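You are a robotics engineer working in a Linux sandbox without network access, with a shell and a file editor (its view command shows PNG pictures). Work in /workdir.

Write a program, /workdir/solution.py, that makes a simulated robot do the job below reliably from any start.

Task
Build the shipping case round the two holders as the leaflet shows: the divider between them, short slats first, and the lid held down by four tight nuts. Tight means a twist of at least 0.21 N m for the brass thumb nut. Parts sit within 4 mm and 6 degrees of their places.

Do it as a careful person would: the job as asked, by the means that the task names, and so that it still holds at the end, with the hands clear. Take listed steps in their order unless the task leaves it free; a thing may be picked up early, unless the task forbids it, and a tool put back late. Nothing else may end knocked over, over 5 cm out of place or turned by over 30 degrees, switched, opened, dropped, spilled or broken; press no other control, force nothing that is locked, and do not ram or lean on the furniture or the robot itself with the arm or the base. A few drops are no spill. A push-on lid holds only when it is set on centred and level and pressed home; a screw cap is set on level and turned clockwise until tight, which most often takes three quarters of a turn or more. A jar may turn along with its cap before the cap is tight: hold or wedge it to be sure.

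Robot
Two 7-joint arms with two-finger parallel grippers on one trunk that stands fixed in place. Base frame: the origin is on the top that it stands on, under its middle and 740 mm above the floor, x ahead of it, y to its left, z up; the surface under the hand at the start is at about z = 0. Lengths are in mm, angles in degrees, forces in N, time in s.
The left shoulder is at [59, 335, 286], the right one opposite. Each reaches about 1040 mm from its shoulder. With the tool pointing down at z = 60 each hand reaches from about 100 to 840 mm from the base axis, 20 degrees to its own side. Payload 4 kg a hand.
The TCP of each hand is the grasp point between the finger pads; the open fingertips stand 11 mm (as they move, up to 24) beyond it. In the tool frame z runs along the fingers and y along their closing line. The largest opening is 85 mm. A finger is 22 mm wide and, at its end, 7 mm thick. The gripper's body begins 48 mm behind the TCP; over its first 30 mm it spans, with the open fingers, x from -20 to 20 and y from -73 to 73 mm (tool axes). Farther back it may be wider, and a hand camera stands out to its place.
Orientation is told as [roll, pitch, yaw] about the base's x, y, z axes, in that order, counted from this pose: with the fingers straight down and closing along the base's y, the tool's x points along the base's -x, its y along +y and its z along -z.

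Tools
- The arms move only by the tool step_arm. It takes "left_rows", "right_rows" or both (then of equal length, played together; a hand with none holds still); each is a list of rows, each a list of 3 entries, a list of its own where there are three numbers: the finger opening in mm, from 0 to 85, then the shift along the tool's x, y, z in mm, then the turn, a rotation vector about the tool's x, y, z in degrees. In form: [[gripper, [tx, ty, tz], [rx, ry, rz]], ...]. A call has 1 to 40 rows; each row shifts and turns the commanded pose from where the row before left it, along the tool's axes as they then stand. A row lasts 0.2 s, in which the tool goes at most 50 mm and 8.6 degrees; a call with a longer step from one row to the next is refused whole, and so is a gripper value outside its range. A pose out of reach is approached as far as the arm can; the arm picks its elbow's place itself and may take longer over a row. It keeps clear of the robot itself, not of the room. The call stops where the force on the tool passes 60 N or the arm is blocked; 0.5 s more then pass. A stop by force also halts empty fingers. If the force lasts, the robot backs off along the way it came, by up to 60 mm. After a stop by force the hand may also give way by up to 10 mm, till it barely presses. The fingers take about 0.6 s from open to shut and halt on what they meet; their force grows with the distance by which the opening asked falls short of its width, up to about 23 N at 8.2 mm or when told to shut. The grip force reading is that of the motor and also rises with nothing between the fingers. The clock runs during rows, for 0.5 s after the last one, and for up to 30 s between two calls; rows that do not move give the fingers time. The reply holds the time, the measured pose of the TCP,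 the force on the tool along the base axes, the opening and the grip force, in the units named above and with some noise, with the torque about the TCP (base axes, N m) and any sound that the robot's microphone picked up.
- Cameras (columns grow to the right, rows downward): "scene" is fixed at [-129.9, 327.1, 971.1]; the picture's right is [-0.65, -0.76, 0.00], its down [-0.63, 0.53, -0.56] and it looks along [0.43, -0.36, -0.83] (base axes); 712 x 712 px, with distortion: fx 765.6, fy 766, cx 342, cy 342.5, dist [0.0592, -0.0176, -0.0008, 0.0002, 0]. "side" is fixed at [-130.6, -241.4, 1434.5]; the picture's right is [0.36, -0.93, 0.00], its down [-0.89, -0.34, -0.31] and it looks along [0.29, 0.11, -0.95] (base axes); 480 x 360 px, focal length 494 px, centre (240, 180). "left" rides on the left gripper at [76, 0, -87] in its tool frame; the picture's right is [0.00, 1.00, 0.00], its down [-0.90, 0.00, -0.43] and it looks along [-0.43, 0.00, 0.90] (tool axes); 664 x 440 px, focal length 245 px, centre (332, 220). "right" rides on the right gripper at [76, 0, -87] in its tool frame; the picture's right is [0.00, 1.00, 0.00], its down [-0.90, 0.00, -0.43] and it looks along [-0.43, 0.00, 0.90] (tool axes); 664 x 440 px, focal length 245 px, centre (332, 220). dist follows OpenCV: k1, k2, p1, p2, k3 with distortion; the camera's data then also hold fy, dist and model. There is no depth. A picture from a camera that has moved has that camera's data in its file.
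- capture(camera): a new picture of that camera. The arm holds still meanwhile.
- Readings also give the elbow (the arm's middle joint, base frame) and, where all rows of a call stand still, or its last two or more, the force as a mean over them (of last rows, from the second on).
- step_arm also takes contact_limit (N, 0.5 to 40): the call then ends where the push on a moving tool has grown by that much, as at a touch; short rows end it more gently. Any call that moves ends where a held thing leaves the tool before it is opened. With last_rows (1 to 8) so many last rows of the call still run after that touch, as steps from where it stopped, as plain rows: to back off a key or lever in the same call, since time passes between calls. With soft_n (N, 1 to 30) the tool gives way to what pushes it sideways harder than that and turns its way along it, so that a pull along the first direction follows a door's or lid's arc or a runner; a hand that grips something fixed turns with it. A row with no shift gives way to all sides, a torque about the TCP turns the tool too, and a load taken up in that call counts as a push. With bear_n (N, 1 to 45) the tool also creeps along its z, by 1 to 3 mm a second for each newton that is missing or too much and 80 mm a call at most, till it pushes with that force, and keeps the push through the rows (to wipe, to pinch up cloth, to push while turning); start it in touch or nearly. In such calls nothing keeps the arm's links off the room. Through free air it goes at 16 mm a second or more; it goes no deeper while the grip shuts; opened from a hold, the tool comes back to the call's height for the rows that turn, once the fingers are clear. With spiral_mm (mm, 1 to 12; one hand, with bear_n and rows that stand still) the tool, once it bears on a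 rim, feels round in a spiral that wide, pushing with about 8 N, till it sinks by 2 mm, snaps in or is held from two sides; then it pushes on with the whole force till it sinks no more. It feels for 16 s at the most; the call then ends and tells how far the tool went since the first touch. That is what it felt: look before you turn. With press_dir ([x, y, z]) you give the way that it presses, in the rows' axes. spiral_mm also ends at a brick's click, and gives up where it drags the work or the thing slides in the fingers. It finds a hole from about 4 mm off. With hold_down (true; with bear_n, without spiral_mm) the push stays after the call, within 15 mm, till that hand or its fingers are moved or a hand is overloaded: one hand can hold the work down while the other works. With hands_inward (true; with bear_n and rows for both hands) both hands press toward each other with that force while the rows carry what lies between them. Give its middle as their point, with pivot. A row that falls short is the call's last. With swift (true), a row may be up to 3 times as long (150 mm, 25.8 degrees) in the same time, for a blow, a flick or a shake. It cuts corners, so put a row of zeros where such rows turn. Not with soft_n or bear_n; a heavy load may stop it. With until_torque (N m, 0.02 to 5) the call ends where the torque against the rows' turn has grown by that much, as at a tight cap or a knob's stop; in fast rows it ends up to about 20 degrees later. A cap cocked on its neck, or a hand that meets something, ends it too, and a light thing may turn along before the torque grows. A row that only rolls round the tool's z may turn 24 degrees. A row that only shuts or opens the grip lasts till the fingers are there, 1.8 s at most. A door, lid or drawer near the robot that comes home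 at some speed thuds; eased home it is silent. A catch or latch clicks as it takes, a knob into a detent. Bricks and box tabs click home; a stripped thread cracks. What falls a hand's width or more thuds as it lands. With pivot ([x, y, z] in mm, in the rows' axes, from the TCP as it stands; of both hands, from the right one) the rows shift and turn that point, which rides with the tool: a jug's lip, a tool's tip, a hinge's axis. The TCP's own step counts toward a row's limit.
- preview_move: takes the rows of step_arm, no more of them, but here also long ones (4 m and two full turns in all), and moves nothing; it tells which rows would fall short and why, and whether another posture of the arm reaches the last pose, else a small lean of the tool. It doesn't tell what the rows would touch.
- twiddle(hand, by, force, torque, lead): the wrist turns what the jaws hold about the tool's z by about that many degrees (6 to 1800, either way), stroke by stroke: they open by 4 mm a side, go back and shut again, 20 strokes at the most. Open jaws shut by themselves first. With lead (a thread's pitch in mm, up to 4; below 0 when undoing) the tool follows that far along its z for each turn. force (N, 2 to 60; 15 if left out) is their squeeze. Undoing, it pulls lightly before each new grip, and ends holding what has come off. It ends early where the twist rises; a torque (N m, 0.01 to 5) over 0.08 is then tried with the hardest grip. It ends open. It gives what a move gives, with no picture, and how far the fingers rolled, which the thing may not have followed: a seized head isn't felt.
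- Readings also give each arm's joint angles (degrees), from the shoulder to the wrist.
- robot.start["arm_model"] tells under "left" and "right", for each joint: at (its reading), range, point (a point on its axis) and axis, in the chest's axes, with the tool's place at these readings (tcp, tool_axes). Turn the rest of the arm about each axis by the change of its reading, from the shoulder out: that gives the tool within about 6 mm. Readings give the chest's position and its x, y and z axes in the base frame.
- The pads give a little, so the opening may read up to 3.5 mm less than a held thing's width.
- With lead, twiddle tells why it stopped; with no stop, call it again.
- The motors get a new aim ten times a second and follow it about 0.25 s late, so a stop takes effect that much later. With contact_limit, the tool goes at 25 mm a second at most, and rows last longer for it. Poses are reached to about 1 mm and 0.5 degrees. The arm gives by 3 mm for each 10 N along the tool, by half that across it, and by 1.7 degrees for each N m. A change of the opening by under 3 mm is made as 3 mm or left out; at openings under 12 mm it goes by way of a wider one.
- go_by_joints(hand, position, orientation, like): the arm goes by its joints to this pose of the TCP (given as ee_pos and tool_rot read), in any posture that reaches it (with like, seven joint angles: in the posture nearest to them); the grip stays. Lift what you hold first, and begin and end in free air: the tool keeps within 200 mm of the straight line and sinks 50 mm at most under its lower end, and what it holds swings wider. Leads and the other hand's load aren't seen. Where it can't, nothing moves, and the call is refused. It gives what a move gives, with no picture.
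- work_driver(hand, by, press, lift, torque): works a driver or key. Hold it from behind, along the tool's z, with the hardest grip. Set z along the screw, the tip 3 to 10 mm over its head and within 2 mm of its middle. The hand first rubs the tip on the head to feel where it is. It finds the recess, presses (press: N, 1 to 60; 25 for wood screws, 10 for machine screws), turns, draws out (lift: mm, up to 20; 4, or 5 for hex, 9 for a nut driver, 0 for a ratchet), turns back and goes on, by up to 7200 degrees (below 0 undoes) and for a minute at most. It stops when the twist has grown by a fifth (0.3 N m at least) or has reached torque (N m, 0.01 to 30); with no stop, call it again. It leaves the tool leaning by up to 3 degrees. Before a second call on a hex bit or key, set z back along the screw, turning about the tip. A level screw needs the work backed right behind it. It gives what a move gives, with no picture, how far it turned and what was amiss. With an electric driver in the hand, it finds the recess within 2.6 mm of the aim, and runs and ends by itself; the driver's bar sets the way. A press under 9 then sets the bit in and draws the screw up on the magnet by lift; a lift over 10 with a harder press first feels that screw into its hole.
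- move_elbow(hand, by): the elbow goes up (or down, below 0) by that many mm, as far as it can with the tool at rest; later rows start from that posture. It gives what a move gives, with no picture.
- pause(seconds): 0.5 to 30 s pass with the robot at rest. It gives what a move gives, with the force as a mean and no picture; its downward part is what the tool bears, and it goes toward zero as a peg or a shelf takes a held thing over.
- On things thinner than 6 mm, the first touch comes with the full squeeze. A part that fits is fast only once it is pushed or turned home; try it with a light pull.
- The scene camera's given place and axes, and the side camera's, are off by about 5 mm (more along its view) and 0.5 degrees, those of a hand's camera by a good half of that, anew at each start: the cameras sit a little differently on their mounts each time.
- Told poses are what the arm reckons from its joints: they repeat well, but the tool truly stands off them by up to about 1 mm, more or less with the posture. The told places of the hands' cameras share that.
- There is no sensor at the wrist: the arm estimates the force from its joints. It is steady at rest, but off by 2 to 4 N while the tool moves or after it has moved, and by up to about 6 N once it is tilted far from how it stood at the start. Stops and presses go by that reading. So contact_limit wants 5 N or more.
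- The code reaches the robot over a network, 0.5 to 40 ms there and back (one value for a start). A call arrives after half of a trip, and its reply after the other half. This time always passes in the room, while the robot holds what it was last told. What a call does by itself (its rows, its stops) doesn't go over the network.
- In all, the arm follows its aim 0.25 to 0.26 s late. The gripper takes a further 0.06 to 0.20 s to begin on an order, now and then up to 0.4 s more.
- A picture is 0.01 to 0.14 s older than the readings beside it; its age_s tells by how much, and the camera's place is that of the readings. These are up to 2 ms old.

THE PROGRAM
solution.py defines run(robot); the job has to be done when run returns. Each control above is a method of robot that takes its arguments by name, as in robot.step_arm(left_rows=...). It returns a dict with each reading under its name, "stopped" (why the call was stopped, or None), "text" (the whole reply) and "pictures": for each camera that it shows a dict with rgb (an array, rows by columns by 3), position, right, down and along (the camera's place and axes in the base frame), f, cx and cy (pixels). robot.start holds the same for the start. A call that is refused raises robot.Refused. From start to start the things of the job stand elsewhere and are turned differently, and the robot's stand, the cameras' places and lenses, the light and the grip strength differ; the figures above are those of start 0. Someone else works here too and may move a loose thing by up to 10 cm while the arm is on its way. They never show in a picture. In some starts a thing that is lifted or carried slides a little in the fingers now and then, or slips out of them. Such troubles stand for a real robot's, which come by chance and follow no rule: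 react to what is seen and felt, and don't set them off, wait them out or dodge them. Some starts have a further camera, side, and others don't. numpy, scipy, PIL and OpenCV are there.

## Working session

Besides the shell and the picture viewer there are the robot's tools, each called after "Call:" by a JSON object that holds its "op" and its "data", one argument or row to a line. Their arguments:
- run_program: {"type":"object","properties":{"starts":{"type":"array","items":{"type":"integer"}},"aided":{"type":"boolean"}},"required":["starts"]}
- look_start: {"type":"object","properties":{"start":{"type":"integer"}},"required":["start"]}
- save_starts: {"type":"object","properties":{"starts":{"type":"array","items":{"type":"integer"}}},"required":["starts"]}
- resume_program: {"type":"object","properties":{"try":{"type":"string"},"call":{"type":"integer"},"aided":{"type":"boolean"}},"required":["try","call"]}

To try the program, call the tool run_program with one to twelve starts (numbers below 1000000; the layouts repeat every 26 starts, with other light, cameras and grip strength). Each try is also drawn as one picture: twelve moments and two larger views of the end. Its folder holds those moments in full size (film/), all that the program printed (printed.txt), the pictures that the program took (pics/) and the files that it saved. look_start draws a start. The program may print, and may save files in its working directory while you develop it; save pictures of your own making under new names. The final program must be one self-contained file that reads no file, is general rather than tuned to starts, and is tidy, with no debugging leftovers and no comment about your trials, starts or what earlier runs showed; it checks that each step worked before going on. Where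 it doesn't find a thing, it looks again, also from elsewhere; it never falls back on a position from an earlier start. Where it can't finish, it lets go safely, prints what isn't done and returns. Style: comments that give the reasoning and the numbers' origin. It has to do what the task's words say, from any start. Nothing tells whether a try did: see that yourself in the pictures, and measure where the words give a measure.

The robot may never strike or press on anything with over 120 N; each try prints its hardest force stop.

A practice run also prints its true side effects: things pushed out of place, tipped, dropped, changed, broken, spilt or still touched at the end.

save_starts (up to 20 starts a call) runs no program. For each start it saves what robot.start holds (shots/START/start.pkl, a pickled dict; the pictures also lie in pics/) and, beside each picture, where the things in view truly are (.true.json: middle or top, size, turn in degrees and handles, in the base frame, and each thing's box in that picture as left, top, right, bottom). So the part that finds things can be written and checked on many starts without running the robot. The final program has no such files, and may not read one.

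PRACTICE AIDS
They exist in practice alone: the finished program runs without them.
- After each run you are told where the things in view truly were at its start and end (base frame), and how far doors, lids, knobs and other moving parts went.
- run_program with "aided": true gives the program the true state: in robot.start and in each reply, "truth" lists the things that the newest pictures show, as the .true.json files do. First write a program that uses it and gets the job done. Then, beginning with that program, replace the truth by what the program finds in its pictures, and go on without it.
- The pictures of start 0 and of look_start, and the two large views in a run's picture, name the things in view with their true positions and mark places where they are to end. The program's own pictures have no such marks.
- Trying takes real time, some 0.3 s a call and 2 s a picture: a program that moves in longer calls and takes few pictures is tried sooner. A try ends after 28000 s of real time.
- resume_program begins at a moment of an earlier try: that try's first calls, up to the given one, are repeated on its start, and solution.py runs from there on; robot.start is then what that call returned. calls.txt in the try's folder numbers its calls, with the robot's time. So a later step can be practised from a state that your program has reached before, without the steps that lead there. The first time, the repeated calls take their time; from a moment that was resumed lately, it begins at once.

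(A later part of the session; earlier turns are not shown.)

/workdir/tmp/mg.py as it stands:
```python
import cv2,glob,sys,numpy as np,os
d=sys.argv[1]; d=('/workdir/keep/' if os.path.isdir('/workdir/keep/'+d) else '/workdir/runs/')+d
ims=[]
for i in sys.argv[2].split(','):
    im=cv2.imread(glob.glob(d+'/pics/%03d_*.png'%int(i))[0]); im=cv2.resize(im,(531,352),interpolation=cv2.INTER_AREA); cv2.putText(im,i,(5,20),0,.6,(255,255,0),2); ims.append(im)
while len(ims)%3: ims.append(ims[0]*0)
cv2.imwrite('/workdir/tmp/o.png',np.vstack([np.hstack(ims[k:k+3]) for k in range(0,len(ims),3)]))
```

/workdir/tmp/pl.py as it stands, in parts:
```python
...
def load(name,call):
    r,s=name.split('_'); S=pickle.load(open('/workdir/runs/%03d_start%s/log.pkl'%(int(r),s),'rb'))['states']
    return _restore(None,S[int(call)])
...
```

Call:
{"op": "run_program", "data": {
  "starts": [172,173,174,175,176,177,178,179,180,181,182,183]
}}

```text
start 172: the program ran to its end; ended at 1611 s after 1216 calls; force stops 0; side effects: none; picture: runs/057_start172/film.png
truly, at the start (base frame, mm): case floor middle [399.0, -111.0, 99.0], turned -92.0 degrees; short slat middle [207.0, -272.0, 14.0], turned -11.0 degrees; short slat middle [249.0, -342.0, 14.0], turned -7.0 degrees; long slat middle [282.0, 81.0, 14.0], turned 2.0 degrees; long slat middle [267.0, 124.0, 14.0], turned 0.0 degrees; short slat middle [181.0, -393.0, 14.0], turned 5.0 degrees; short slat middle [244.0, -446.0, 14.0], turned 4.0 degrees; long slat middle [205.0, 175.0, 14.0], turned 1.0 degrees; long slat middle [293.0, 236.0, 14.0], turned -1.0 degrees; short slat middle [226.0, -497.0, 14.0], turned 4.0 degrees; short slat middle [225.0, -567.0, 14.0], turned 24.0 degrees; long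 slat middle [300.0, 271.0, 14.0], turned 0.0 degrees; long slat middle [348.0, 376.0, 14.0], turned -3.0 degrees; waxed holder middle [423.0, -331.0, 79.0], turned -96.0 degrees; waxed holder middle [439.0, -465.0, 79.0], turned -90.0 degrees; card divider middle [445.0, 162.0, 76.0], turned -56.0 degrees
truly, at the end (base frame, mm): case floor middle [399.0, -110.0, 99.0], turned -93.0 degrees; short slat middle [404.0, -8.0, 79.0], turned 177.0 degrees; short slat middle [392.0, -214.0, 25.0], turned -3.0 degrees; long slat middle [462.0, -115.0, 106.0], turned 87.0 degrees; long slat middle [337.0, -106.0, 52.0], turned 86.0 degrees; short slat middle [406.0, -6.0, 133.0], turned 177.0 degrees; short slat middle [393.0, -214.0, 79.0], turned -3.0 degrees; long slat middle [460.0, -113.0, 52.0], turned 87.0 degrees; long slat middle [461.0, -113.0, 160.0], turned 87.0 degrees; short slat middle [394.0, -213.0, 133.0], turned -3.0 degrees; short slat middle [405.0, -8.0, 25.0], turned -3.0 degrees; long slat middle [338.0, -106.0, 160.0], turned 87.0 degrees; long slat middle [337.0, -106.0, 106.0], turned 86.0 degrees; waxed holder middle [403.0, -64.0, 91.0], turned -93.0 degrees; waxed holder middle [396.0, -157.0, 91.0], turned -93.0 degrees; card divider middle [400.0, -110.0, 82.0], turned -3.0 degrees
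The divider stands 0.5 mm from the middle.
A nut stands fast at 0.65 N m, -0.4 mm from its seat.
A nut stands fast at 0.56 N m, -0.5 mm from its seat.
A nut stands fast at 0.80 N m, 0.0 mm from its seat.
A nut stands fast at 0.64 N m, -0.3 mm from its seat.
A nut stands fast at 0.67 N m, 0.1 mm from its seat.
A nut stands fast at 0.75 N m, -0.6 mm from its seat.
A nut stands fast at 0.44 N m, -0.1 mm from its seat.
The case is built and its four nuts are tight.

start 173: the program ran to its end; ended at 1732 s after 1323 calls; force stops 0; side effects: none; picture: runs/057_start173/film.png
truly, at the start (base frame, mm): case floor middle [404.0, 76.0, 99.0], turned -90.0 degrees; short slat middle [261.0, -92.0, 14.0], turned 5.0 degrees; short slat middle [217.0, -147.0, 14.0], turned 8.0 degrees; long slat middle [286.0, 249.0, 14.0], turned 0.0 degrees; long slat middle [283.0, 309.0, 14.0], turned -10.0 degrees; short slat middle [245.0, -199.0, 14.0], turned -3.0 degrees; short slat middle [243.0, -251.0, 14.0], turned 0.0 degrees; long slat middle [303.0, 374.0, 14.0], turned -1.0 degrees; long slat middle [252.0, 424.0, 14.0], turned 1.0 degrees; short slat middle [265.0, -294.0, 14.0], turned -1.0 degrees; short slat middle [361.0, -376.0, 14.0], turned 28.0 degrees; long slat middle [300.0, 471.0, 14.0], turned 0.0 degrees; long slat middle [318.0, 579.0, 14.0], turned -34.0 degrees; waxed holder middle [411.0, -155.0, 79.0], turned -88.0 degrees; waxed holder middle [545.0, -276.0, 79.0], turned -66.0 degrees; card divider middle [465.0, 340.0, 76.0], turned -90.0 degrees
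truly, at the end (base frame, mm): case floor middle [402.0, 78.0, 99.0], turned -91.0 degrees; short slat middle [405.0, 183.0, 79.0], turned 179.0 degrees; short slat middle [400.0, -23.0, 25.0], turned -1.0 degrees; long slat middle [340.0, 81.0, 52.0], turned 89.0 degrees; long slat middle [464.0, 78.0, 106.0], turned 88.0 degrees; short slat middle [404.0, 182.0, 25.0], turned 179.0 degrees; short slat middle [403.0, 182.0, 133.0], turned 178.0 degrees; long slat middle [339.0, 81.0, 106.0], turned 89.0 degrees; short slat middle [399.0, -26.0, 79.0], turned -1.0 degrees; short slat middle [400.0, -24.0, 133.0], turned -2.0 degrees; long slat middle [464.0, 78.0, 52.0], turned -91.0 degrees; waxed holder middle [402.0, 125.0, 91.0], turned -91.0 degrees; waxed holder middle [401.0, 33.0, 91.0], turned -91.0 degrees; card divider middle [402.0, 78.0, 82.0], turned -1.0 degrees; case lid middle [401.0, 79.0, 190.0], turned -92.0 degrees; brass thumb nut middle [466.0, 180.0, 189.0], turned -36.0 degrees
The divider stands 0.3 mm from the middle.
A nut stands fast at 0.42 N m, -0.4 mm from its seat.
A nut stands fast at 0.34 N m, -0.4 mm from its seat.
A nut stands fast at 0.42 N m, 0.1 mm from its seat.
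Looking again: the nut slipped out of the fingers.
A nut stands fast at 0.55 N m, 0.3 mm from its seat.
A nut stands fast at 0.47 N m, -0.2 mm from its seat.
A nut stands fast at 0.43 N m, -0.4 mm from its seat.
A nut stands fast at 0.41 N m, -0.1 mm from its seat.
The case is built and its four nuts are tight.

start 174: the program ran to its end; ended at 1674 s after 1264 calls; force stops 1, the hardest at 60 N; side effects: none; picture: runs/057_start174/film.png
truly, at the start (base frame, mm): case floor middle [395.0, -105.0, 99.0], turned -91.0 degrees; short slat middle [242.0, -287.0, 14.0], turned 13.0 degrees; short slat middle [245.0, -347.0, 14.0], turned -2.0 degrees; long slat middle [265.0, 73.0, 14.0], turned -7.0 degrees; long slat middle [300.0, 124.0, 14.0], turned 0.0 degrees; short slat middle [252.0, -393.0, 14.0], turned 0.0 degrees; short slat middle [196.0, -431.0, 14.0], turned -3.0 degrees; long slat middle [217.0, 175.0, 14.0], turned 0.0 degrees; long slat middle [250.0, 224.0, 14.0], turned 6.0 degrees; short slat middle [199.0, -480.0, 14.0], turned 4.0 degrees; short slat middle [244.0, -533.0, 14.0], turned 3.0 degrees; long slat middle [300.0, 276.0, 14.0], turned 3.0 degrees; long slat middle [372.0, 361.0, 14.0], turned 2.0 degrees; waxed holder middle [415.0, -328.0, 79.0], turned -114.0 degrees; waxed holder middle [475.0, -451.0, 79.0], turned -89.0 degrees; card divider middle [458.0, 94.0, 76.0], turned -92.0 degrees
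truly, at the end (base frame, mm): case floor middle [394.0, -105.0, 99.0], turned -91.0 degrees; short slat middle [395.0, -2.0, 79.0], turned -1.0 degrees; short slat middle [395.0, -2.0, 25.0], turned -1.0 degrees; long slat middle [332.0, -104.0, 52.0], turned 89.0 degrees; long slat middle [456.0, -106.0, 52.0], turned 89.0 degrees; short slat middle [392.0, -207.0, 25.0], turned -1.0 degrees; short slat middle [393.0, -207.0, 79.0], turned -1.0 degrees; long slat middle [457.0, -105.0, 160.0], turned 89.0 degrees; long slat middle [456.0, -106.0, 106.0], turned 89.0 degrees; short slat middle [393.0, -207.0, 133.0], turned -1.0 degrees; short slat middle [395.0, -1.0, 133.0], turned -1.0 degrees; long slat middle [332.0, -104.0, 106.0], turned 89.0 degrees; long slat middle [333.0, -102.0, 160.0], turned 89.0 degrees; waxed holder middle [395.0, -152.0, 91.0], turned -90.0 degrees; waxed holder middle [393.0, -58.0, 91.0], turned -91.0 degrees; card divider middle [395.0, -105.0, 82.0], turned -1.0 degrees
The divider stands 0.5 mm from the middle.
Looking again: the long slat slipped out of the fingers.
A nut stands fast at 0.46 N m, -0.8 mm from its seat.
A nut stands fast at 0.36 N m, -0.3 mm from its seat.
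A nut stands fast at 0.44 N m, -0.2 mm from its seat.
A nut stands fast at 0.53 N m, -0.2 mm from its seat.
A nut stands fast at 0.53 N m, -0.2 mm from its seat.
A nut stands fast at 0.39 N m, 0.4 mm from its seat.
A nut stands fast at 0.40 N m, -0.6 mm from its seat.
The case is built and its four nuts are tight.

start 175: the program ran to its end; ended at 1507 s after 1048 calls; force stops 0; side effects: none; picture: runs/057_start175/film.png
truly, at the start (base frame, mm): case floor middle [405.0, 90.0, 99.0], turned -90.0 degrees; short slat middle [231.0, -100.0, 14.0], turned 6.0 degrees; short slat middle [252.0, -144.0, 14.0], turned 0.0 degrees; long slat middle [284.0, 281.0, 14.0], turned -4.0 degrees; long slat middle [300.0, 324.0, 14.0], turned 0.0 degrees; short slat middle [190.0, -184.0, 14.0], turned -3.0 degrees; short slat middle [254.0, -239.0, 14.0], turned 11.0 degrees; long slat middle [276.0, 372.0, 14.0], turned 7.0 degrees; long slat middle [300.0, 422.0, 14.0], turned 0.0 degrees; short slat middle [249.0, -294.0, 14.0], turned -2.0 degrees; short slat middle [270.0, -347.0, 14.0], turned 0.0 degrees; long slat middle [280.0, 468.0, 14.0], turned 2.0 degrees; long slat middle [314.0, 534.0, 14.0], turned 6.0 degrees; waxed holder middle [407.0, -137.0, 79.0], turned -113.0 degrees; waxed holder middle [436.0, -273.0, 79.0], turned -97.0 degrees; card divider middle [473.0, 377.0, 76.0], turned -87.0 degrees
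truly, at the end (base frame, mm): case floor middle [403.0, 92.0, 99.0], turned -92.0 degrees; short slat middle [407.0, 195.0, 133.0], turned 177.0 degrees; short slat middle [401.0, -11.0, 79.0], turned -2.0 degrees; long slat middle [340.0, 95.0, 52.0], turned 88.0 degrees; long slat middle [465.0, 90.0, 106.0], turned 89.0 degrees; short slat middle [401.0, -11.0, 133.0], turned 178.0 degrees; short slat middle [400.0, -10.0, 25.0], turned -2.0 degrees; long slat middle [465.0, 90.0, 52.0], turned 88.0 degrees; long slat middle [341.0, 95.0, 106.0], turned 88.0 degrees; short slat middle [407.0, 196.0, 25.0], turned 178.0 degrees; short slat middle [406.0, 196.0, 79.0], turned 178.0 degrees; long slat middle [342.0, 95.0, 160.0], turned 88.0 degrees; long slat middle [465.0, 89.0, 160.0], turned -92.0 degrees; waxed holder middle [404.0, 140.0, 91.0], turned -92.0 degrees; waxed holder middle [402.0, 46.0, 91.0], turned -92.0 degrees; card divider middle [403.0, 92.0, 82.0], turned -2.0 degrees
The divider stands 0.0 mm from the middle.
A nut stands fast at 0.68 N m, -0.1 mm from its seat.
A nut stands fast at 0.66 N m, -0.3 mm from its seat.
A nut stands fast at 0.78 N m, 0.3 mm from its seat.
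A nut stands fast at 0.70 N m, -0.3 mm from its seat.
A nut stands fast at 0.77 N m, -0.2 mm from its seat.
A nut stands fast at 0.64 N m, 0.2 mm from its seat.
A nut stands fast at 0.73 N m, 0.8 mm from its seat.
The case is built and its four nuts are tight.

start 176: the program ran to its end; ended at 1603 s after 1147 calls; force stops 0; side effects: none; picture: runs/057_start176/film.png
truly, at the start (base frame, mm): case floor middle [399.0, -91.0, 99.0], turned -92.0 degrees; short slat middle [210.0, -307.0, 14.0], turned 1.0 degrees; short slat middle [252.0, -344.0, 14.0], turned 0.0 degrees; long slat middle [317.0, 67.0, 14.0], turned 5.0 degrees; long slat middle [239.0, 127.0, 14.0], turned -4.0 degrees; short slat middle [357.0, -400.0, 14.0], turned -2.0 degrees; short slat middle [189.0, -448.0, 14.0], turned 1.0 degrees; long slat middle [297.0, 177.0, 14.0], turned -4.0 degrees; long slat middle [252.0, 222.0, 14.0], turned 1.0 degrees; short slat middle [265.0, -497.0, 14.0], turned -2.0 degrees; short slat middle [210.0, -550.0, 14.0], turned 11.0 degrees; long slat middle [309.0, 282.0, 14.0], turned -2.0 degrees; long slat middle [261.0, 350.0, 14.0], turned 2.0 degrees; waxed holder middle [434.0, -331.0, 79.0], turned -87.0 degrees; waxed holder middle [505.0, -455.0, 79.0], turned -94.0 degrees; card divider middle [459.0, 164.0, 76.0], turned -94.0 degrees
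truly, at the end (base frame, mm): case floor middle [398.0, -88.0, 99.0], turned -93.0 degrees; short slat middle [404.0, 15.0, 79.0], turned 176.0 degrees; short slat middle [393.0, -190.0, 25.0], turned -3.0 degrees; long slat middle [336.0, -84.0, 160.0], turned -93.0 degrees; long slat middle [460.0, -91.0, 52.0], turned 87.0 degrees; short slat middle [404.0, 14.0, 25.0], turned -3.0 degrees; short slat middle [394.0, -190.0, 79.0], turned -3.0 degrees; long slat middle [461.0, -90.0, 160.0], turned 87.0 degrees; long slat middle [336.0, -85.0, 106.0], turned 87.0 degrees; short slat middle [394.0, -192.0, 133.0], turned -3.0 degrees; short slat middle [404.0, 16.0, 133.0], turned -3.0 degrees; long slat middle [337.0, -84.0, 52.0], turned 87.0 degrees; long slat middle [460.0, -92.0, 106.0], turned 87.0 degrees; waxed holder middle [399.0, -41.0, 91.0], turned -93.0 degrees; waxed holder middle [395.0, -134.0, 91.0], turned -93.0 degrees; card divider middle [398.0, -88.0, 82.0], turned -3.0 degrees
The divider stands 0.2 mm from the middle.
A nut stands fast at 0.38 N m, 0.3 mm from its seat.
A nut stands fast at 0.40 N m, 0.6 mm from its seat.
A nut stands fast at 0.29 N m, -0.2 mm from its seat.
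A nut stands fast at 0.43 N m, -0.4 mm from its seat.
A nut stands fast at 0.56 N m, 0.1 mm from its seat.
A nut stands fast at 0.37 N m, 0.4 mm from its seat.
A nut stands fast at 0.33 N m, -0.7 mm from its seat.
The case is built and its four nuts are tight.

start 177: the program ran to its end; ended at 1630 s after 1230 calls; force stops 0; side effects: none; picture: runs/057_start177/film.png
truly, at the start (base frame, mm): case floor middle [405.0, -10.0, 99.0], turned -90.0 degrees; short slat middle [212.0, -193.0, 14.0], turned -2.0 degrees; short slat middle [202.0, -255.0, 14.0], turned -1.0 degrees; long slat middle [297.0, 168.0, 14.0], turned 4.0 degrees; long slat middle [304.0, 215.0, 14.0], turned 3.0 degrees; short slat middle [244.0, -308.0, 14.0], turned 0.0 degrees; short slat middle [252.0, -342.0, 14.0], turned 0.0 degrees; long slat middle [312.0, 271.0, 14.0], turned -7.0 degrees; long slat middle [311.0, 320.0, 14.0], turned 0.0 degrees; short slat middle [240.0, -393.0, 14.0], turned -7.0 degrees; short slat middle [259.0, -489.0, 14.0], turned -4.0 degrees; long slat middle [301.0, 375.0, 14.0], turned 2.0 degrees; long slat middle [260.0, 453.0, 14.0], turned 13.0 degrees; waxed holder middle [406.0, -212.0, 79.0], turned -81.0 degrees; waxed holder middle [455.0, -333.0, 79.0], turned -78.0 degrees; card divider middle [478.0, 276.0, 76.0], turned -78.0 degrees
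truly, at the end (base frame, mm): case floor middle [404.0, -9.0, 99.0], turned -91.0 degrees; short slat middle [405.0, 94.0, 79.0], turned 179.0 degrees; short slat middle [402.0, -112.0, 25.0], turned 180.0 degrees; long slat middle [342.0, -7.0, 160.0], turned 89.0 degrees; long slat middle [467.0, -10.0, 106.0], turned 89.0 degrees; short slat middle [405.0, 95.0, 133.0], turned 179.0 degrees; short slat middle [403.0, -112.0, 133.0], turned -2.0 degrees; long slat middle [467.0, -10.0, 52.0], turned 89.0 degrees; long slat middle [342.0, -7.0, 52.0], turned 89.0 degrees; short slat middle [405.0, 94.0, 25.0], turned 180.0 degrees; short slat middle [403.0, -113.0, 79.0], turned -1.0 degrees; long slat middle [341.0, -7.0, 106.0], turned 89.0 degrees; long slat middle [466.0, -9.0, 160.0], turned 89.0 degrees; waxed holder middle [404.0, 37.0, 91.0], turned -91.0 degrees; waxed holder middle [402.0, -56.0, 91.0], turned -91.0 degrees; card divider middle [403.0, -9.0, 82.0], turned -1.0 degrees
The divider stands 0.6 mm from the middle.
Looking again: the short slat isn't where it was.
A nut stands fast at 0.35 N m, 0.7 mm from its seat.
A nut stands fast at 0.43 N m, 0.4 mm from its seat.
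A nut stands fast at 0.36 N m, -0.3 mm from its seat.
A nut stands fast at 0.53 N m, -0.5 mm from its seat.
A nut stands fast at 0.46 N m, 0.7 mm from its seat.
A nut stands fast at 0.44 N m, 1.0 mm from its seat.
A nut stands fast at 0.35 N m, -0.4 mm from its seat.
The case is built and its four nuts are tight.

start 178: the program ran to its end; ended at 2571 s after 1704 calls; force stops 1, the hardest at 60 N; side effects: none; picture: runs/057_start178/film.png
truly, at the start (base frame, mm): case floor middle [405.0, 40.0, 99.0], turned -90.0 degrees; short slat middle [255.0, -156.0, 14.0], turned -3.0 degrees; short slat middle [238.0, -208.0, 14.0], turned 0.0 degrees; long slat middle [270.0, 225.0, 14.0], turned 7.0 degrees; long slat middle [283.0, 280.0, 14.0], turned 2.0 degrees; short slat middle [246.0, -249.0, 14.0], turned -2.0 degrees; short slat middle [271.0, -299.0, 14.0], turned -4.0 degrees; long slat middle [312.0, 336.0, 14.0], turned 0.0 degrees; long slat middle [300.0, 372.0, 14.0], turned 0.0 degrees; short slat middle [231.0, -344.0, 14.0], turned -2.0 degrees; short slat middle [225.0, -424.0, 14.0], turned 21.0 degrees; long slat middle [299.0, 418.0, 14.0], turned -1.0 degrees; long slat middle [268.0, 510.0, 14.0], turned -8.0 degrees; waxed holder middle [421.0, -173.0, 79.0], turned -74.0 degrees; waxed holder middle [422.0, -317.0, 79.0], turned -88.0 degrees; card divider middle [481.0, 317.0, 76.0], turned -108.0 degrees
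truly, at the end (base frame, mm): case floor middle [402.0, 46.0, 99.0], turned -92.0 degrees; short slat middle [404.0, 149.0, 25.0], turned -1.0 degrees; short slat middle [399.0, -57.0, 79.0], turned -1.0 degrees; long slat middle [463.0, 44.0, 52.0], turned 89.0 degrees; long slat middle [341.0, 48.0, 52.0], turned 89.0 degrees; short slat middle [405.0, 149.0, 133.0], turned 178.0 degrees; short slat middle [399.0, -58.0, 25.0], turned -2.0 degrees; long slat middle [464.0, 44.0, 160.0], turned 88.0 degrees; long slat middle [341.0, 48.0, 160.0], turned 89.0 degrees; short slat middle [405.0, 148.0, 79.0], turned 178.0 degrees; short slat middle [398.0, -57.0, 133.0], turned 179.0 degrees; long slat middle [464.0, 45.0, 106.0], turned 88.0 degrees; long slat middle [340.0, 46.0, 106.0], turned -92.0 degrees; waxed holder middle [402.0, 94.0, 91.0], turned -91.0 degrees; waxed holder middle [400.0, -1.0, 91.0], turned -91.0 degrees; card divider middle [402.0, 46.0, 82.0], turned -1.0 degrees
Looking again: the divider slipped out of the fingers.
Looking again: the left hand didn't get where it was sent: stopped in row 6 (left hand): the force on the tool passed its limit at 60 N (the readings are from after the stop); the commanded pose is now the measured one.
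The divider stands 0.4 mm from the middle.
Looking again: the short slat slipped out of the fingers.
Looking again: the short slat slipped out of the fingers.
Looking again: the fingers met something on the way to the long slat.
Looking again: the fingers met something on the way to the long slat.
Looking again: the fingers met something on the way to the long slat.
Looking again: the long slat isn't where it was.
Looking again: the long slat isn't where it was.
A nut stands fast at 0.33 N m, -0.2 mm from its seat.
A nut stands fast at 0.51 N m, -0.1 mm from its seat.
A nut stands fast at 0.37 N m, 0.3 mm from its seat.
A nut stands fast at 0.51 N m, 0.7 mm from its seat.
A nut stands fast at 0.31 N m, -0.2 mm from its seat.
A nut stands fast at 0.46 N m, -0.3 mm from its seat.
A nut stands fast at 0.34 N m, 0.0 mm from its seat.
The case is built and its four nuts are tight.

start 179: the program ran to its end; ended at 1569 s after 1145 calls; force stops 0; side effects: none; picture: runs/057_start179/film.png
truly, at the start (base frame, mm): case floor middle [405.0, 90.0, 99.0], turned -90.0 degrees; short slat middle [231.0, -90.0, 14.0], turned 4.0 degrees; short slat middle [211.0, -149.0, 14.0], turned 1.0 degrees; long slat middle [258.0, 280.0, 14.0], turned 2.0 degrees; long slat middle [282.0, 336.0, 14.0], turned -2.0 degrees; short slat middle [298.0, -186.0, 14.0], turned -2.0 degrees; short slat middle [295.0, -238.0, 14.0], turned 7.0 degrees; long slat middle [300.0, 373.0, 14.0], turned 0.0 degrees; long slat middle [291.0, 419.0, 14.0], turned 6.0 degrees; short slat middle [214.0, -300.0, 14.0], turned 2.0 degrees; short slat middle [313.0, -397.0, 14.0], turned 2.0 degrees; long slat middle [282.0, 475.0, 14.0], turned 5.0 degrees; long slat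 middle [317.0, 560.0, 14.0], turned -10.0 degrees; waxed holder middle [421.0, -97.0, 79.0], turned -100.0 degrees; waxed holder middle [528.0, -229.0, 79.0], turned -93.0 degrees; card divider middle [454.0, 342.0, 76.0], turned -90.0 degrees
truly, at the end (base frame, mm): case floor middle [404.0, 91.0, 99.0], turned -90.0 degrees; short slat middle [405.0, 194.0, 25.0], turned 179.0 degrees; short slat middle [405.0, -12.0, 133.0], turned 0.0 degrees; long slat middle [466.0, 92.0, 52.0], turned 90.0 degrees; long slat middle [467.0, 92.0, 160.0], turned 90.0 degrees; short slat middle [406.0, 194.0, 133.0], turned -180.0 degrees; short slat middle [403.0, -13.0, 25.0], turned -1.0 degrees; long slat middle [343.0, 91.0, 160.0], turned 90.0 degrees; long slat middle [467.0, 92.0, 106.0], turned 90.0 degrees; short slat middle [406.0, 195.0, 79.0], turned 180.0 degrees; short slat middle [403.0, -12.0, 79.0], turned -1.0 degrees; long slat middle [343.0, 92.0, 106.0], turned 90.0 degrees; long slat middle [341.0, 92.0, 52.0], turned -90.0 degrees; waxed holder middle [405.0, 44.0, 91.0], turned -90.0 degrees; waxed holder middle [403.0, 137.0, 91.0], turned -90.0 degrees; card divider middle [405.0, 91.0, 82.0], turned 0.0 degrees
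The divider stands 0.6 mm from the middle.
A nut stands fast at 0.54 N m, 0.3 mm from its seat.
A nut stands fast at 0.47 N m, 0.7 mm from its seat.
A nut stands fast at 0.57 N m, -0.5 mm from its seat.
A nut stands fast at 0.56 N m, -0.3 mm from its seat.
A nut stands fast at 0.42 N m, 0.3 mm from its seat.
A nut stands fast at 0.63 N m, 0.8 mm from its seat.
A nut stands fast at 0.54 N m, -0.3 mm from its seat.
The case is built and its four nuts are tight.

start 180: the program ran to its end; ended at 1593 s after 1199 calls; force stops 0; side effects: none; picture: runs/057_start180/film.png
truly, at the start (base frame, mm): case floor middle [399.0, -78.0, 99.0], turned -88.0 degrees; short slat middle [210.0, -279.0, 14.0], turned 2.0 degrees; short slat middle [246.0, -338.0, 14.0], turned -16.0 degrees; long slat middle [276.0, 83.0, 14.0], turned -2.0 degrees; long slat middle [227.0, 130.0, 14.0], turned -3.0 degrees; short slat middle [187.0, -400.0, 14.0], turned -4.0 degrees; short slat middle [212.0, -446.0, 14.0], turned -5.0 degrees; long slat middle [305.0, 185.0, 14.0], turned -1.0 degrees; long slat middle [313.0, 225.0, 14.0], turned 2.0 degrees; short slat middle [252.0, -491.0, 14.0], turned 0.0 degrees; short slat middle [298.0, -602.0, 14.0], turned 23.0 degrees; long slat middle [277.0, 281.0, 14.0], turned 2.0 degrees; long slat middle [319.0, 362.0, 14.0], turned -2.0 degrees; waxed holder middle [404.0, -298.0, 79.0], turned -93.0 degrees; waxed holder middle [444.0, -445.0, 79.0], turned 173.0 degrees; card divider middle [461.0, 113.0, 76.0], turned -88.0 degrees
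truly, at the end (base frame, mm): case floor middle [400.0, -76.0, 99.0], turned -89.0 degrees; short slat middle [399.0, 28.0, 79.0], turned -179.0 degrees; short slat middle [402.0, -180.0, 25.0], turned 1.0 degrees; long slat middle [338.0, -76.0, 160.0], turned 91.0 degrees; long slat middle [338.0, -76.0, 52.0], turned 91.0 degrees; short slat middle [399.0, 28.0, 133.0], turned -179.0 degrees; short slat middle [403.0, -179.0, 79.0], turned 1.0 degrees; long slat middle [462.0, -74.0, 160.0], turned 91.0 degrees; long slat middle [337.0, -76.0, 106.0], turned 91.0 degrees; short slat middle [402.0, -179.0, 133.0], turned 1.0 degrees; short slat middle [399.0, 28.0, 25.0], turned 1.0 degrees; long slat middle [461.0, -74.0, 52.0], turned 91.0 degrees; long slat middle [462.0, -75.0, 106.0], turned 91.0 degrees; waxed holder middle [398.0, -29.0, 91.0], turned -89.0 degrees; waxed holder middle [402.0, -122.0, 91.0], turned -89.0 degrees; card divider middle [400.0, -76.0, 82.0], turned -179.0 degrees
The divider stands 0.2 mm from the middle.
A nut stands fast at 0.33 N m, 0.8 mm from its seat.
A nut stands fast at 0.48 N m, 0.5 mm from its seat.
A nut stands fast at 0.48 N m, 0.3 mm from its seat.
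A nut stands fast at 0.31 N m, -0.1 mm from its seat.
A nut stands fast at 0.31 N m, 0.9 mm from its seat.
A nut stands fast at 0.40 N m, 1.3 mm from its seat.
A nut stands fast at 0.45 N m, -0.2 mm from its seat.
The case is built and its four nuts are tight.

start 181: the program ran to its end; ended at 1495 s after 1069 calls; force stops 0; side effects: none; picture: runs/057_start181/film.png
truly, at the start (base frame, mm): case floor middle [401.0, -115.0, 99.0], turned -91.0 degrees; short slat middle [205.0, -270.0, 14.0], turned -2.0 degrees; short slat middle [245.0, -325.0, 14.0], turned 7.0 degrees; long slat middle [328.0, 72.0, 14.0], turned 0.0 degrees; long slat middle [302.0, 115.0, 14.0], turned 4.0 degrees; short slat middle [234.0, -398.0, 14.0], turned 5.0 degrees; short slat middle [287.0, -451.0, 14.0], turned 3.0 degrees; long slat middle [219.0, 178.0, 14.0], turned 5.0 degrees; long slat middle [291.0, 228.0, 14.0], turned 1.0 degrees; short slat middle [258.0, -498.0, 14.0], turned 6.0 degrees; short slat middle [232.0, -562.0, 14.0], turned -11.0 degrees; long slat middle [300.0, 269.0, 14.0], turned -3.0 degrees; long slat middle [265.0, 351.0, 14.0], turned 161.0 degrees; waxed holder middle [407.0, -343.0, 79.0], turned -124.0 degrees; waxed holder middle [544.0, -480.0, 79.0], turned -97.0 degrees; card divider middle [469.0, 163.0, 76.0], turned -83.0 degrees
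truly, at the end (base frame, mm): case floor middle [401.0, -113.0, 99.0], turned -92.0 degrees; short slat middle [396.0, -217.0, 79.0], turned -2.0 degrees; short slat middle [404.0, -9.0, 25.0], turned -2.0 degrees; long slat middle [464.0, -114.0, 106.0], turned -92.0 degrees; long slat middle [340.0, -111.0, 52.0], turned 88.0 degrees; short slat middle [398.0, -217.0, 25.0], turned -2.0 degrees; short slat middle [404.0, -10.0, 133.0], turned -2.0 degrees; long slat middle [462.0, -116.0, 52.0], turned 88.0 degrees; long slat middle [338.0, -112.0, 106.0], turned 88.0 degrees; short slat middle [397.0, -215.0, 133.0], turned -2.0 degrees; short slat middle [405.0, -10.0, 79.0], turned -2.0 degrees; long slat middle [464.0, -114.0, 160.0], turned 88.0 degrees; long slat middle [340.0, -110.0, 160.0], turned -92.0 degrees; waxed holder middle [404.0, -68.0, 91.0], turned -93.0 degrees; waxed holder middle [399.0, -160.0, 91.0], turned -91.0 degrees; card divider middle [401.0, -114.0, 82.0], turned -2.0 degrees
The divider stands 0.2 mm from the middle.
A nut stands fast at 0.55 N m, 0.4 mm from its seat.
A nut stands fast at 0.65 N m, 0.7 mm from its seat.
A nut stands fast at 0.61 N m, 0.5 mm from its seat.
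A nut stands fast at 0.53 N m, 1.0 mm from its seat.
A nut stands fast at 0.57 N m, 0.3 mm from its seat.
A nut stands fast at 0.51 N m, 0.2 mm from its seat.
A nut stands fast at 0.65 N m, 0.5 mm from its seat.
The case is built and its four nuts are tight.

start 182: the program ran to its end; ended at 1804 s after 1333 calls; force stops 0; side effects: none; picture: runs/057_start182/film.png
truly, at the start (base frame, mm): case floor middle [405.0, -110.0, 99.0], turned -90.0 degrees; short slat middle [205.0, -292.0, 14.0], turned -1.0 degrees; short slat middle [253.0, -347.0, 14.0], turned -5.0 degrees; long slat middle [268.0, 67.0, 14.0], turned 3.0 degrees; long slat middle [286.0, 114.0, 14.0], turned 4.0 degrees; short slat middle [203.0, -402.0, 14.0], turned 2.0 degrees; short slat middle [236.0, -457.0, 14.0], turned 0.0 degrees; long slat middle [287.0, 173.0, 14.0], turned 3.0 degrees; long slat middle [267.0, 223.0, 14.0], turned -5.0 degrees; short slat middle [251.0, -497.0, 14.0], turned -3.0 degrees; short slat middle [219.0, -556.0, 14.0], turned 4.0 degrees; long slat middle [286.0, 276.0, 14.0], turned 3.0 degrees; long slat middle [319.0, 362.0, 14.0], turned 21.0 degrees; waxed holder middle [407.0, -343.0, 79.0], turned -84.0 degrees; waxed holder middle [484.0, -476.0, 79.0], turned -85.0 degrees; card divider middle [467.0, 181.0, 76.0], turned -104.0 degrees
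truly, at the end (base frame, mm): case floor middle [405.0, -106.0, 99.0], turned -92.0 degrees; short slat middle [402.0, -210.0, 25.0], turned -2.0 degrees; short slat middle [408.0, -4.0, 25.0], turned -2.0 degrees; long slat middle [342.0, -103.0, 160.0], turned 89.0 degrees; long slat middle [466.0, -108.0, 160.0], turned 89.0 degrees; short slat middle [407.0, -3.0, 79.0], turned 179.0 degrees; short slat middle [407.0, -3.0, 133.0], turned -1.0 degrees; long slat middle [343.0, -104.0, 106.0], turned 88.0 degrees; long slat middle [467.0, -107.0, 106.0], turned 88.0 degrees; short slat middle [402.0, -209.0, 133.0], turned -1.0 degrees; short slat middle [402.0, -209.0, 79.0], turned -2.0 degrees; long slat middle [342.0, -104.0, 52.0], turned 88.0 degrees; long slat middle [466.0, -107.0, 52.0], turned 88.0 degrees; waxed holder middle [405.0, -59.0, 91.0], turned -91.0 degrees; waxed holder middle [403.0, -152.0, 91.0], turned -91.0 degrees; card divider middle [404.0, -106.0, 82.0], turned 178.0 degrees
The divider stands 0.4 mm from the middle.
Looking again: the short slat slipped out of the fingers.
Looking again: the long slat slipped out of the fingers.
A nut stands fast at 0.55 N m, -0.3 mm from its seat.
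A nut stands fast at 0.38 N m, 0.2 mm from its seat.
A nut stands fast at 0.52 N m, -0.6 mm from its seat.
A nut stands fast at 0.57 N m, -0.1 mm from its seat.
A nut stands fast at 0.53 N m, 0.6 mm from its seat.
A nut stands fast at 0.55 N m, 0.2 mm from its seat.
A nut stands fast at 0.60 N m, -0.4 mm from its seat.
The case is built and its four nuts are tight.

start 183: the program ran to its end; ended at 1698 s after 1252 calls; force stops 0; side effects: none; picture: runs/057_start183/film.png
truly, at the start (base frame, mm): case floor middle [398.0, 6.0, 99.0], turned -87.0 degrees; short slat middle [204.0, -176.0, 14.0], turned -19.0 degrees; short slat middle [248.0, -253.0, 14.0], turned 1.0 degrees; long slat middle [225.0, 176.0, 14.0], turned -2.0 degrees; long slat middle [275.0, 230.0, 14.0], turned -3.0 degrees; short slat middle [238.0, -294.0, 14.0], turned 4.0 degrees; short slat middle [218.0, -345.0, 14.0], turned -1.0 degrees; long slat middle [306.0, 272.0, 14.0], turned -1.0 degrees; long slat middle [272.0, 323.0, 14.0], turned 0.0 degrees; short slat middle [213.0, -386.0, 14.0], turned 0.0 degrees; short slat middle [197.0, -449.0, 14.0], turned -13.0 degrees; long slat middle [282.0, 372.0, 14.0], turned 0.0 degrees; long slat middle [204.0, 421.0, 14.0], turned 5.0 degrees; waxed holder middle [407.0, -243.0, 79.0], turned -76.0 degrees; waxed holder middle [532.0, -362.0, 79.0], turned -93.0 degrees; card divider middle [468.0, 262.0, 76.0], turned -87.0 degrees
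truly, at the end (base frame, mm): case floor middle [397.0, 8.0, 99.0], turned -89.0 degrees; short slat middle [393.0, 111.0, 25.0], turned -178.0 degrees; short slat middle [400.0, -95.0, 25.0], turned 1.0 degrees; long slat middle [459.0, 9.0, 52.0], turned 92.0 degrees; long slat middle [336.0, 6.0, 52.0], turned 91.0 degrees; short slat middle [394.0, 111.0, 79.0], turned -179.0 degrees; short slat middle [394.0, 111.0, 133.0], turned -179.0 degrees; long slat middle [460.0, 10.0, 106.0], turned 91.0 degrees; long slat middle [335.0, 6.0, 106.0], turned 91.0 degrees; short slat middle [400.0, -95.0, 133.0], turned -179.0 degrees; short slat middle [399.0, -95.0, 79.0], turned 2.0 degrees; long slat middle [460.0, 9.0, 160.0], turned 92.0 degrees; long slat middle [334.0, 7.0, 160.0], turned 92.0 degrees; waxed holder middle [398.0, -39.0, 91.0], turned -89.0 degrees; waxed holder middle [396.0, 54.0, 91.0], turned -88.0 degrees; card divider middle [397.0, 8.0, 82.0], turned -178.0 degrees
The divider stands 0.5 mm from the middle.
A nut stands fast at 0.82 N m, -0.9 mm from its seat.
A nut stands fast at 0.62 N m, -0.5 mm from its seat.
A nut stands fast at 0.63 N m, -0.1 mm from its seat.
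A nut stands fast at 0.64 N m, -0.7 mm from its seat.
A nut stands fast at 0.65 N m, -0.2 mm from its seat.
A nut stands fast at 0.71 N m, -0.5 mm from its seat.
A nut stands fast at 0.63 N m, -0.2 mm from its seat.
The case is built and its four nuts are tight.
```

```bash
cd /workdir && cp -r runs/057_start174 runs/057_start178 keep/ && python3 - <<'EOF'
import json,glob,os,numpy as np
for s,lim in ((174,640),(178,330)):
    fs=sorted(glob.glob(f'/workdir/runs/057_start{s}/pics/*.json'),key=lambda f:int(os.path.basename(f).split('_')[0]))
    out=[]
    for f in fs:
        if 'true' in f: continue
        n=os.path.basename(f)[:-5]
        if int(n.split('_')[0])>lim or 'right' in n and s==174: continue
        j=json.load(open(f)); out.append('%s%s'%(n[:5],np.round(j['position']).astype(int).tolist()))
    print(s,' '.join(out).replace(', ',','))
EOF
grep -v -E "step_arm$|pause$|capture$" runs/057_start174/calls.txt runs/057_start178/calls.txt | head -20; cat dev/pics0.py
```

```text
174 000_l[350,169,427] 000_s[102,-1250,843] 000_s[46,799,501] 028_l[368,463,382] 032_l[483,352,424] 036_l[487,392,377] 039_l[449,203,360] 043_l[309,132,379] 047_l[436,130,439] 051_l[455,17,316] 054_l[455,16,273] 058_l[454,16,231] 062_l[454,17,442] 066_l[424,-104,458] 069_l[473,-105,442] 073_l[473,-106,274] 079_l[474,-107,237] 083_l[474,-106,329] 087_l[352,14,338] 091_l[350,-225,336] 094_l[439,-226,338] 098_l[440,14,337] 235_l[262,123,351] 238_l[262,123,181] 241_l[262,123,137] 245_l[261,123,356] 249_l[407,-43,425] 252_l[458,-143,355] 259_l[457,-142,307] 263_l[458,-142,352] 267_l[226,77,352] 270_l[227,78,181] 273_l[228,77,138] 277_l[228,76,356] 280_l[384,-42,424] 284_l[333,-142,356] 291_l[333,-141,313] 295_l[333,-141,352] 360_l[212,220,352] 363_l[212,220,180] 366_l[212,219,137] 370_l[212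,220,356] 373_l[408,-45,426] 377_l[456,-144,356] 382_l[458,-144,307] 386_l[458,-144,351] 389_l[262,273,351] 392_l[261,272,180] 395_l[262,273,137] 404_l[358,473,382] 407_l[475,360,424] 410_l[478,399,378] 413_l[442,212,359] 416_l[300,141,378] 420_l[428,138,440] 423_l[176,347,396] 426_l[200,180,399] 432_l[355,118,397] 436_l[486,222,398] 439_l[463,387,398] 442_l[307,449,398] 447_l[283,279,316] 450_l[284,280,154] 453_l[284,280,111] 459_l[446,79,409] 556_l[179,174,351] 559_l[179,175,180] 562_l[178,175,138] 567_l[178,176,356] 570_l[408,-42,426] 573_l[458,-143,355] 580_l[457,-143,308] 584_l[457,-141,352] 587_l[333,359,352] 590_l[333,359,180] 593_l[333,359,138] 597_l[334,360,356] 600_l[381,-41,426] 603_l[233,-91,372] 606_l[334,-141,356] 611_l[333,-141,308] 615_l[333,-141,352] 619_l[202,-138,352] 622_l[201,-136,187] 625_l[201,-135,145] 629_l[202,-136,363] 632_l[295,-92,377] 635_l[496,-92,378] 638_l[395,-142,362]
178 000_l[444,414,417] 000_s[325,848,816] 000_s[-29,-155,1152] 000_r[384,-38,335] 009_r[370,-464,380] 013_r[484,-354,422] 016_r[484,-394,377] 020_r[448,-206,358] 024_r[310,-136,376] 028_r[440,-130,437] 033_l[368,464,382] 037_l[482,350,424] 041_l[487,392,376] 044_l[451,205,361] 048_l[308,133,378] 052_l[437,129,439] 056_l[460,244,316] 059_l[458,243,273] 063_l[459,244,231] 070_l[358,472,382] 073_l[474,359,424] 077_l[479,400,378] 080_l[440,212,360] 084_l[302,141,378] 087_l[428,137,439] 091_l[269,360,397] 094_l[318,203,398] 098_l[480,164,397] 101_l[594,290,398] 105_l[543,447,398] 108_l[382,485,397] 113_l[334,210,321] 118_l[369,438,382] 122_l[485,328,425] 125_l[488,368,378] 128_l[450,179,359] 132_l[311,109,379] 135_l[439,106,438] 140_r[371,-489,380] 143_r[486,-378,423] 146_r[486,-417,377] 150_r[450,-229,358] 153_r[312,-159,377] 156_r[441,-154,438] 161_l[551,447,321] 164_l[549,448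,132] 167_l[541,419,104] 174_l[421,88,465] 177_r[421,-104,540] 181_r[420,-36,481] 184_r[423,-6,450] 190_r[422,-5,450] 194_r[379,45,456] 197_r[329,45,440] 200_r[329,45,273] 206_r[327,45,235] 211_r[329,44,326] 214_r[443,-75,338] 217_r[449,159,336] 221_r[364,161,337] 224_r[359,-74,337] 236_r[443,-75,336] 239_r[448,159,337] 242_r[364,160,337] 246_r[359,-72,338] 249_r[455,-117,346] 252_r[456,-116,284] 255_r[457,-118,243] 261_r[455,-120,460] 264_r[353,31,475] 267_r[454,131,459] 270_r[452,131,293] 278_r[454,132,254] 282_r[454,132,344] 285_r[498,-358,328] 288_r[497,-358,270] 291_r[497,-357,228] 295_r[496,-357,444] 299_r[377,102,513] 302_r[477,-48,444] 305_r[477,-48,282] 310_r[476,-47,243] 314_r[476,-46,329] 318_r[219,-153,350] 321_r[219,-153,180] 324_r[220,-153,135]
runs/057_start174/calls.txt:388 487.7 s move_elbow
runs/057_start174/calls.txt:389 490.8 s go_by_joints
runs/057_start178/calls.txt:2 2.6 s move_elbow
runs/057_start178/calls.txt:3 16.1 s go_by_joints
# practice only: a resumed start has no pictures
_ainit = Arm.__init__
def _ainit2(self, robot, name):
    if name not in robot.start["pictures"]: robot.start["pictures"][name] = robot._r.capture(camera=name)["pictures"][name]
    _ainit(self, robot, name)
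Arm.__init__ = _ainit2
```

```bash
cd /workdir && sed -n 374,392p runs/057_start174/calls.txt | tr '\n' ';'; echo; sed -n 50,112p runs/057_start178/calls.txt | tr '\n' ';'; python3 tmp/mg.py 057_start174 389,395,404,410,447,453 && cp tmp/o.png tmp/o1.png; python3 tmp/mg.py 057_start178 063,077,101,113,125,161,164,167,174 && cp tmp/o.png tmp/o2.png
```

```text
374 465.1 s capture;375 469.3 s step_arm;376 470.3 s pause;377 470.3 s capture;378 473.4 s step_arm;379 474.4 s pause;380 474.5 s capture;381 477.5 s step_arm;382 478.5 s pause;383 478.5 s capture;384 484.1 s step_arm;385 485.1 s pause;386 485.1 s capture;387 486.9 s step_arm;388 487.7 s move_elbow;389 490.8 s go_by_joints;390 493.9 s step_arm;391 494.9 s pause;392 494.9 s capture;
50 99.4 s capture;51 100.6 s step_arm;52 101.8 s step_arm;53 103.0 s step_arm;54 105.7 s step_arm;55 106.8 s pause;56 106.8 s capture;57 109.2 s step_arm;58 110.2 s pause;59 110.2 s capture;60 113.6 s step_arm;61 114.6 s pause;62 114.7 s capture;63 116.4 s step_arm;64 117.5 s pause;65 117.5 s capture;66 121.7 s step_arm;67 122.7 s pause;68 122.8 s capture;69 125.9 s step_arm;70 127.0 s pause;71 127.0 s capture;72 129.4 s step_arm;73 130.4 s pause;74 130.5 s capture;75 134.7 s step_arm;76 135.7 s pause;77 135.8 s capture;78 139.2 s step_arm;79 140.2 s pause;80 140.2 s capture;81 142.8 s step_arm;82 143.9 s pause;83 143.9 s capture;84 146.3 s step_arm;85 147.3 s pause;86 147.4 s capture;87 150.5 s step_arm;88 151.5 s pause;89 151.6 s capture;90 186.1 s step_arm;91 187.2 s step_arm;92 188.2 s pause;93 188.3 s capture;94 189.9 s step_arm;95 191.2 s step_arm;96 193.8 s step_arm;97 194.8 s pause;98 194.9 s capture;99 197.4 s step_arm;100 198.4 s pause;101 198.4 s capture;102 201.8 s step_arm;103 202.9 s pause;104 202.9 s capture;105 204.5 s step_arm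;106 205.5 s pause;107 205.5 s capture;108 210.2 s step_arm;109 211.3 s pause;110 211.3 s capture;111 215.2 s step_arm;112 216.3 s pause;
```

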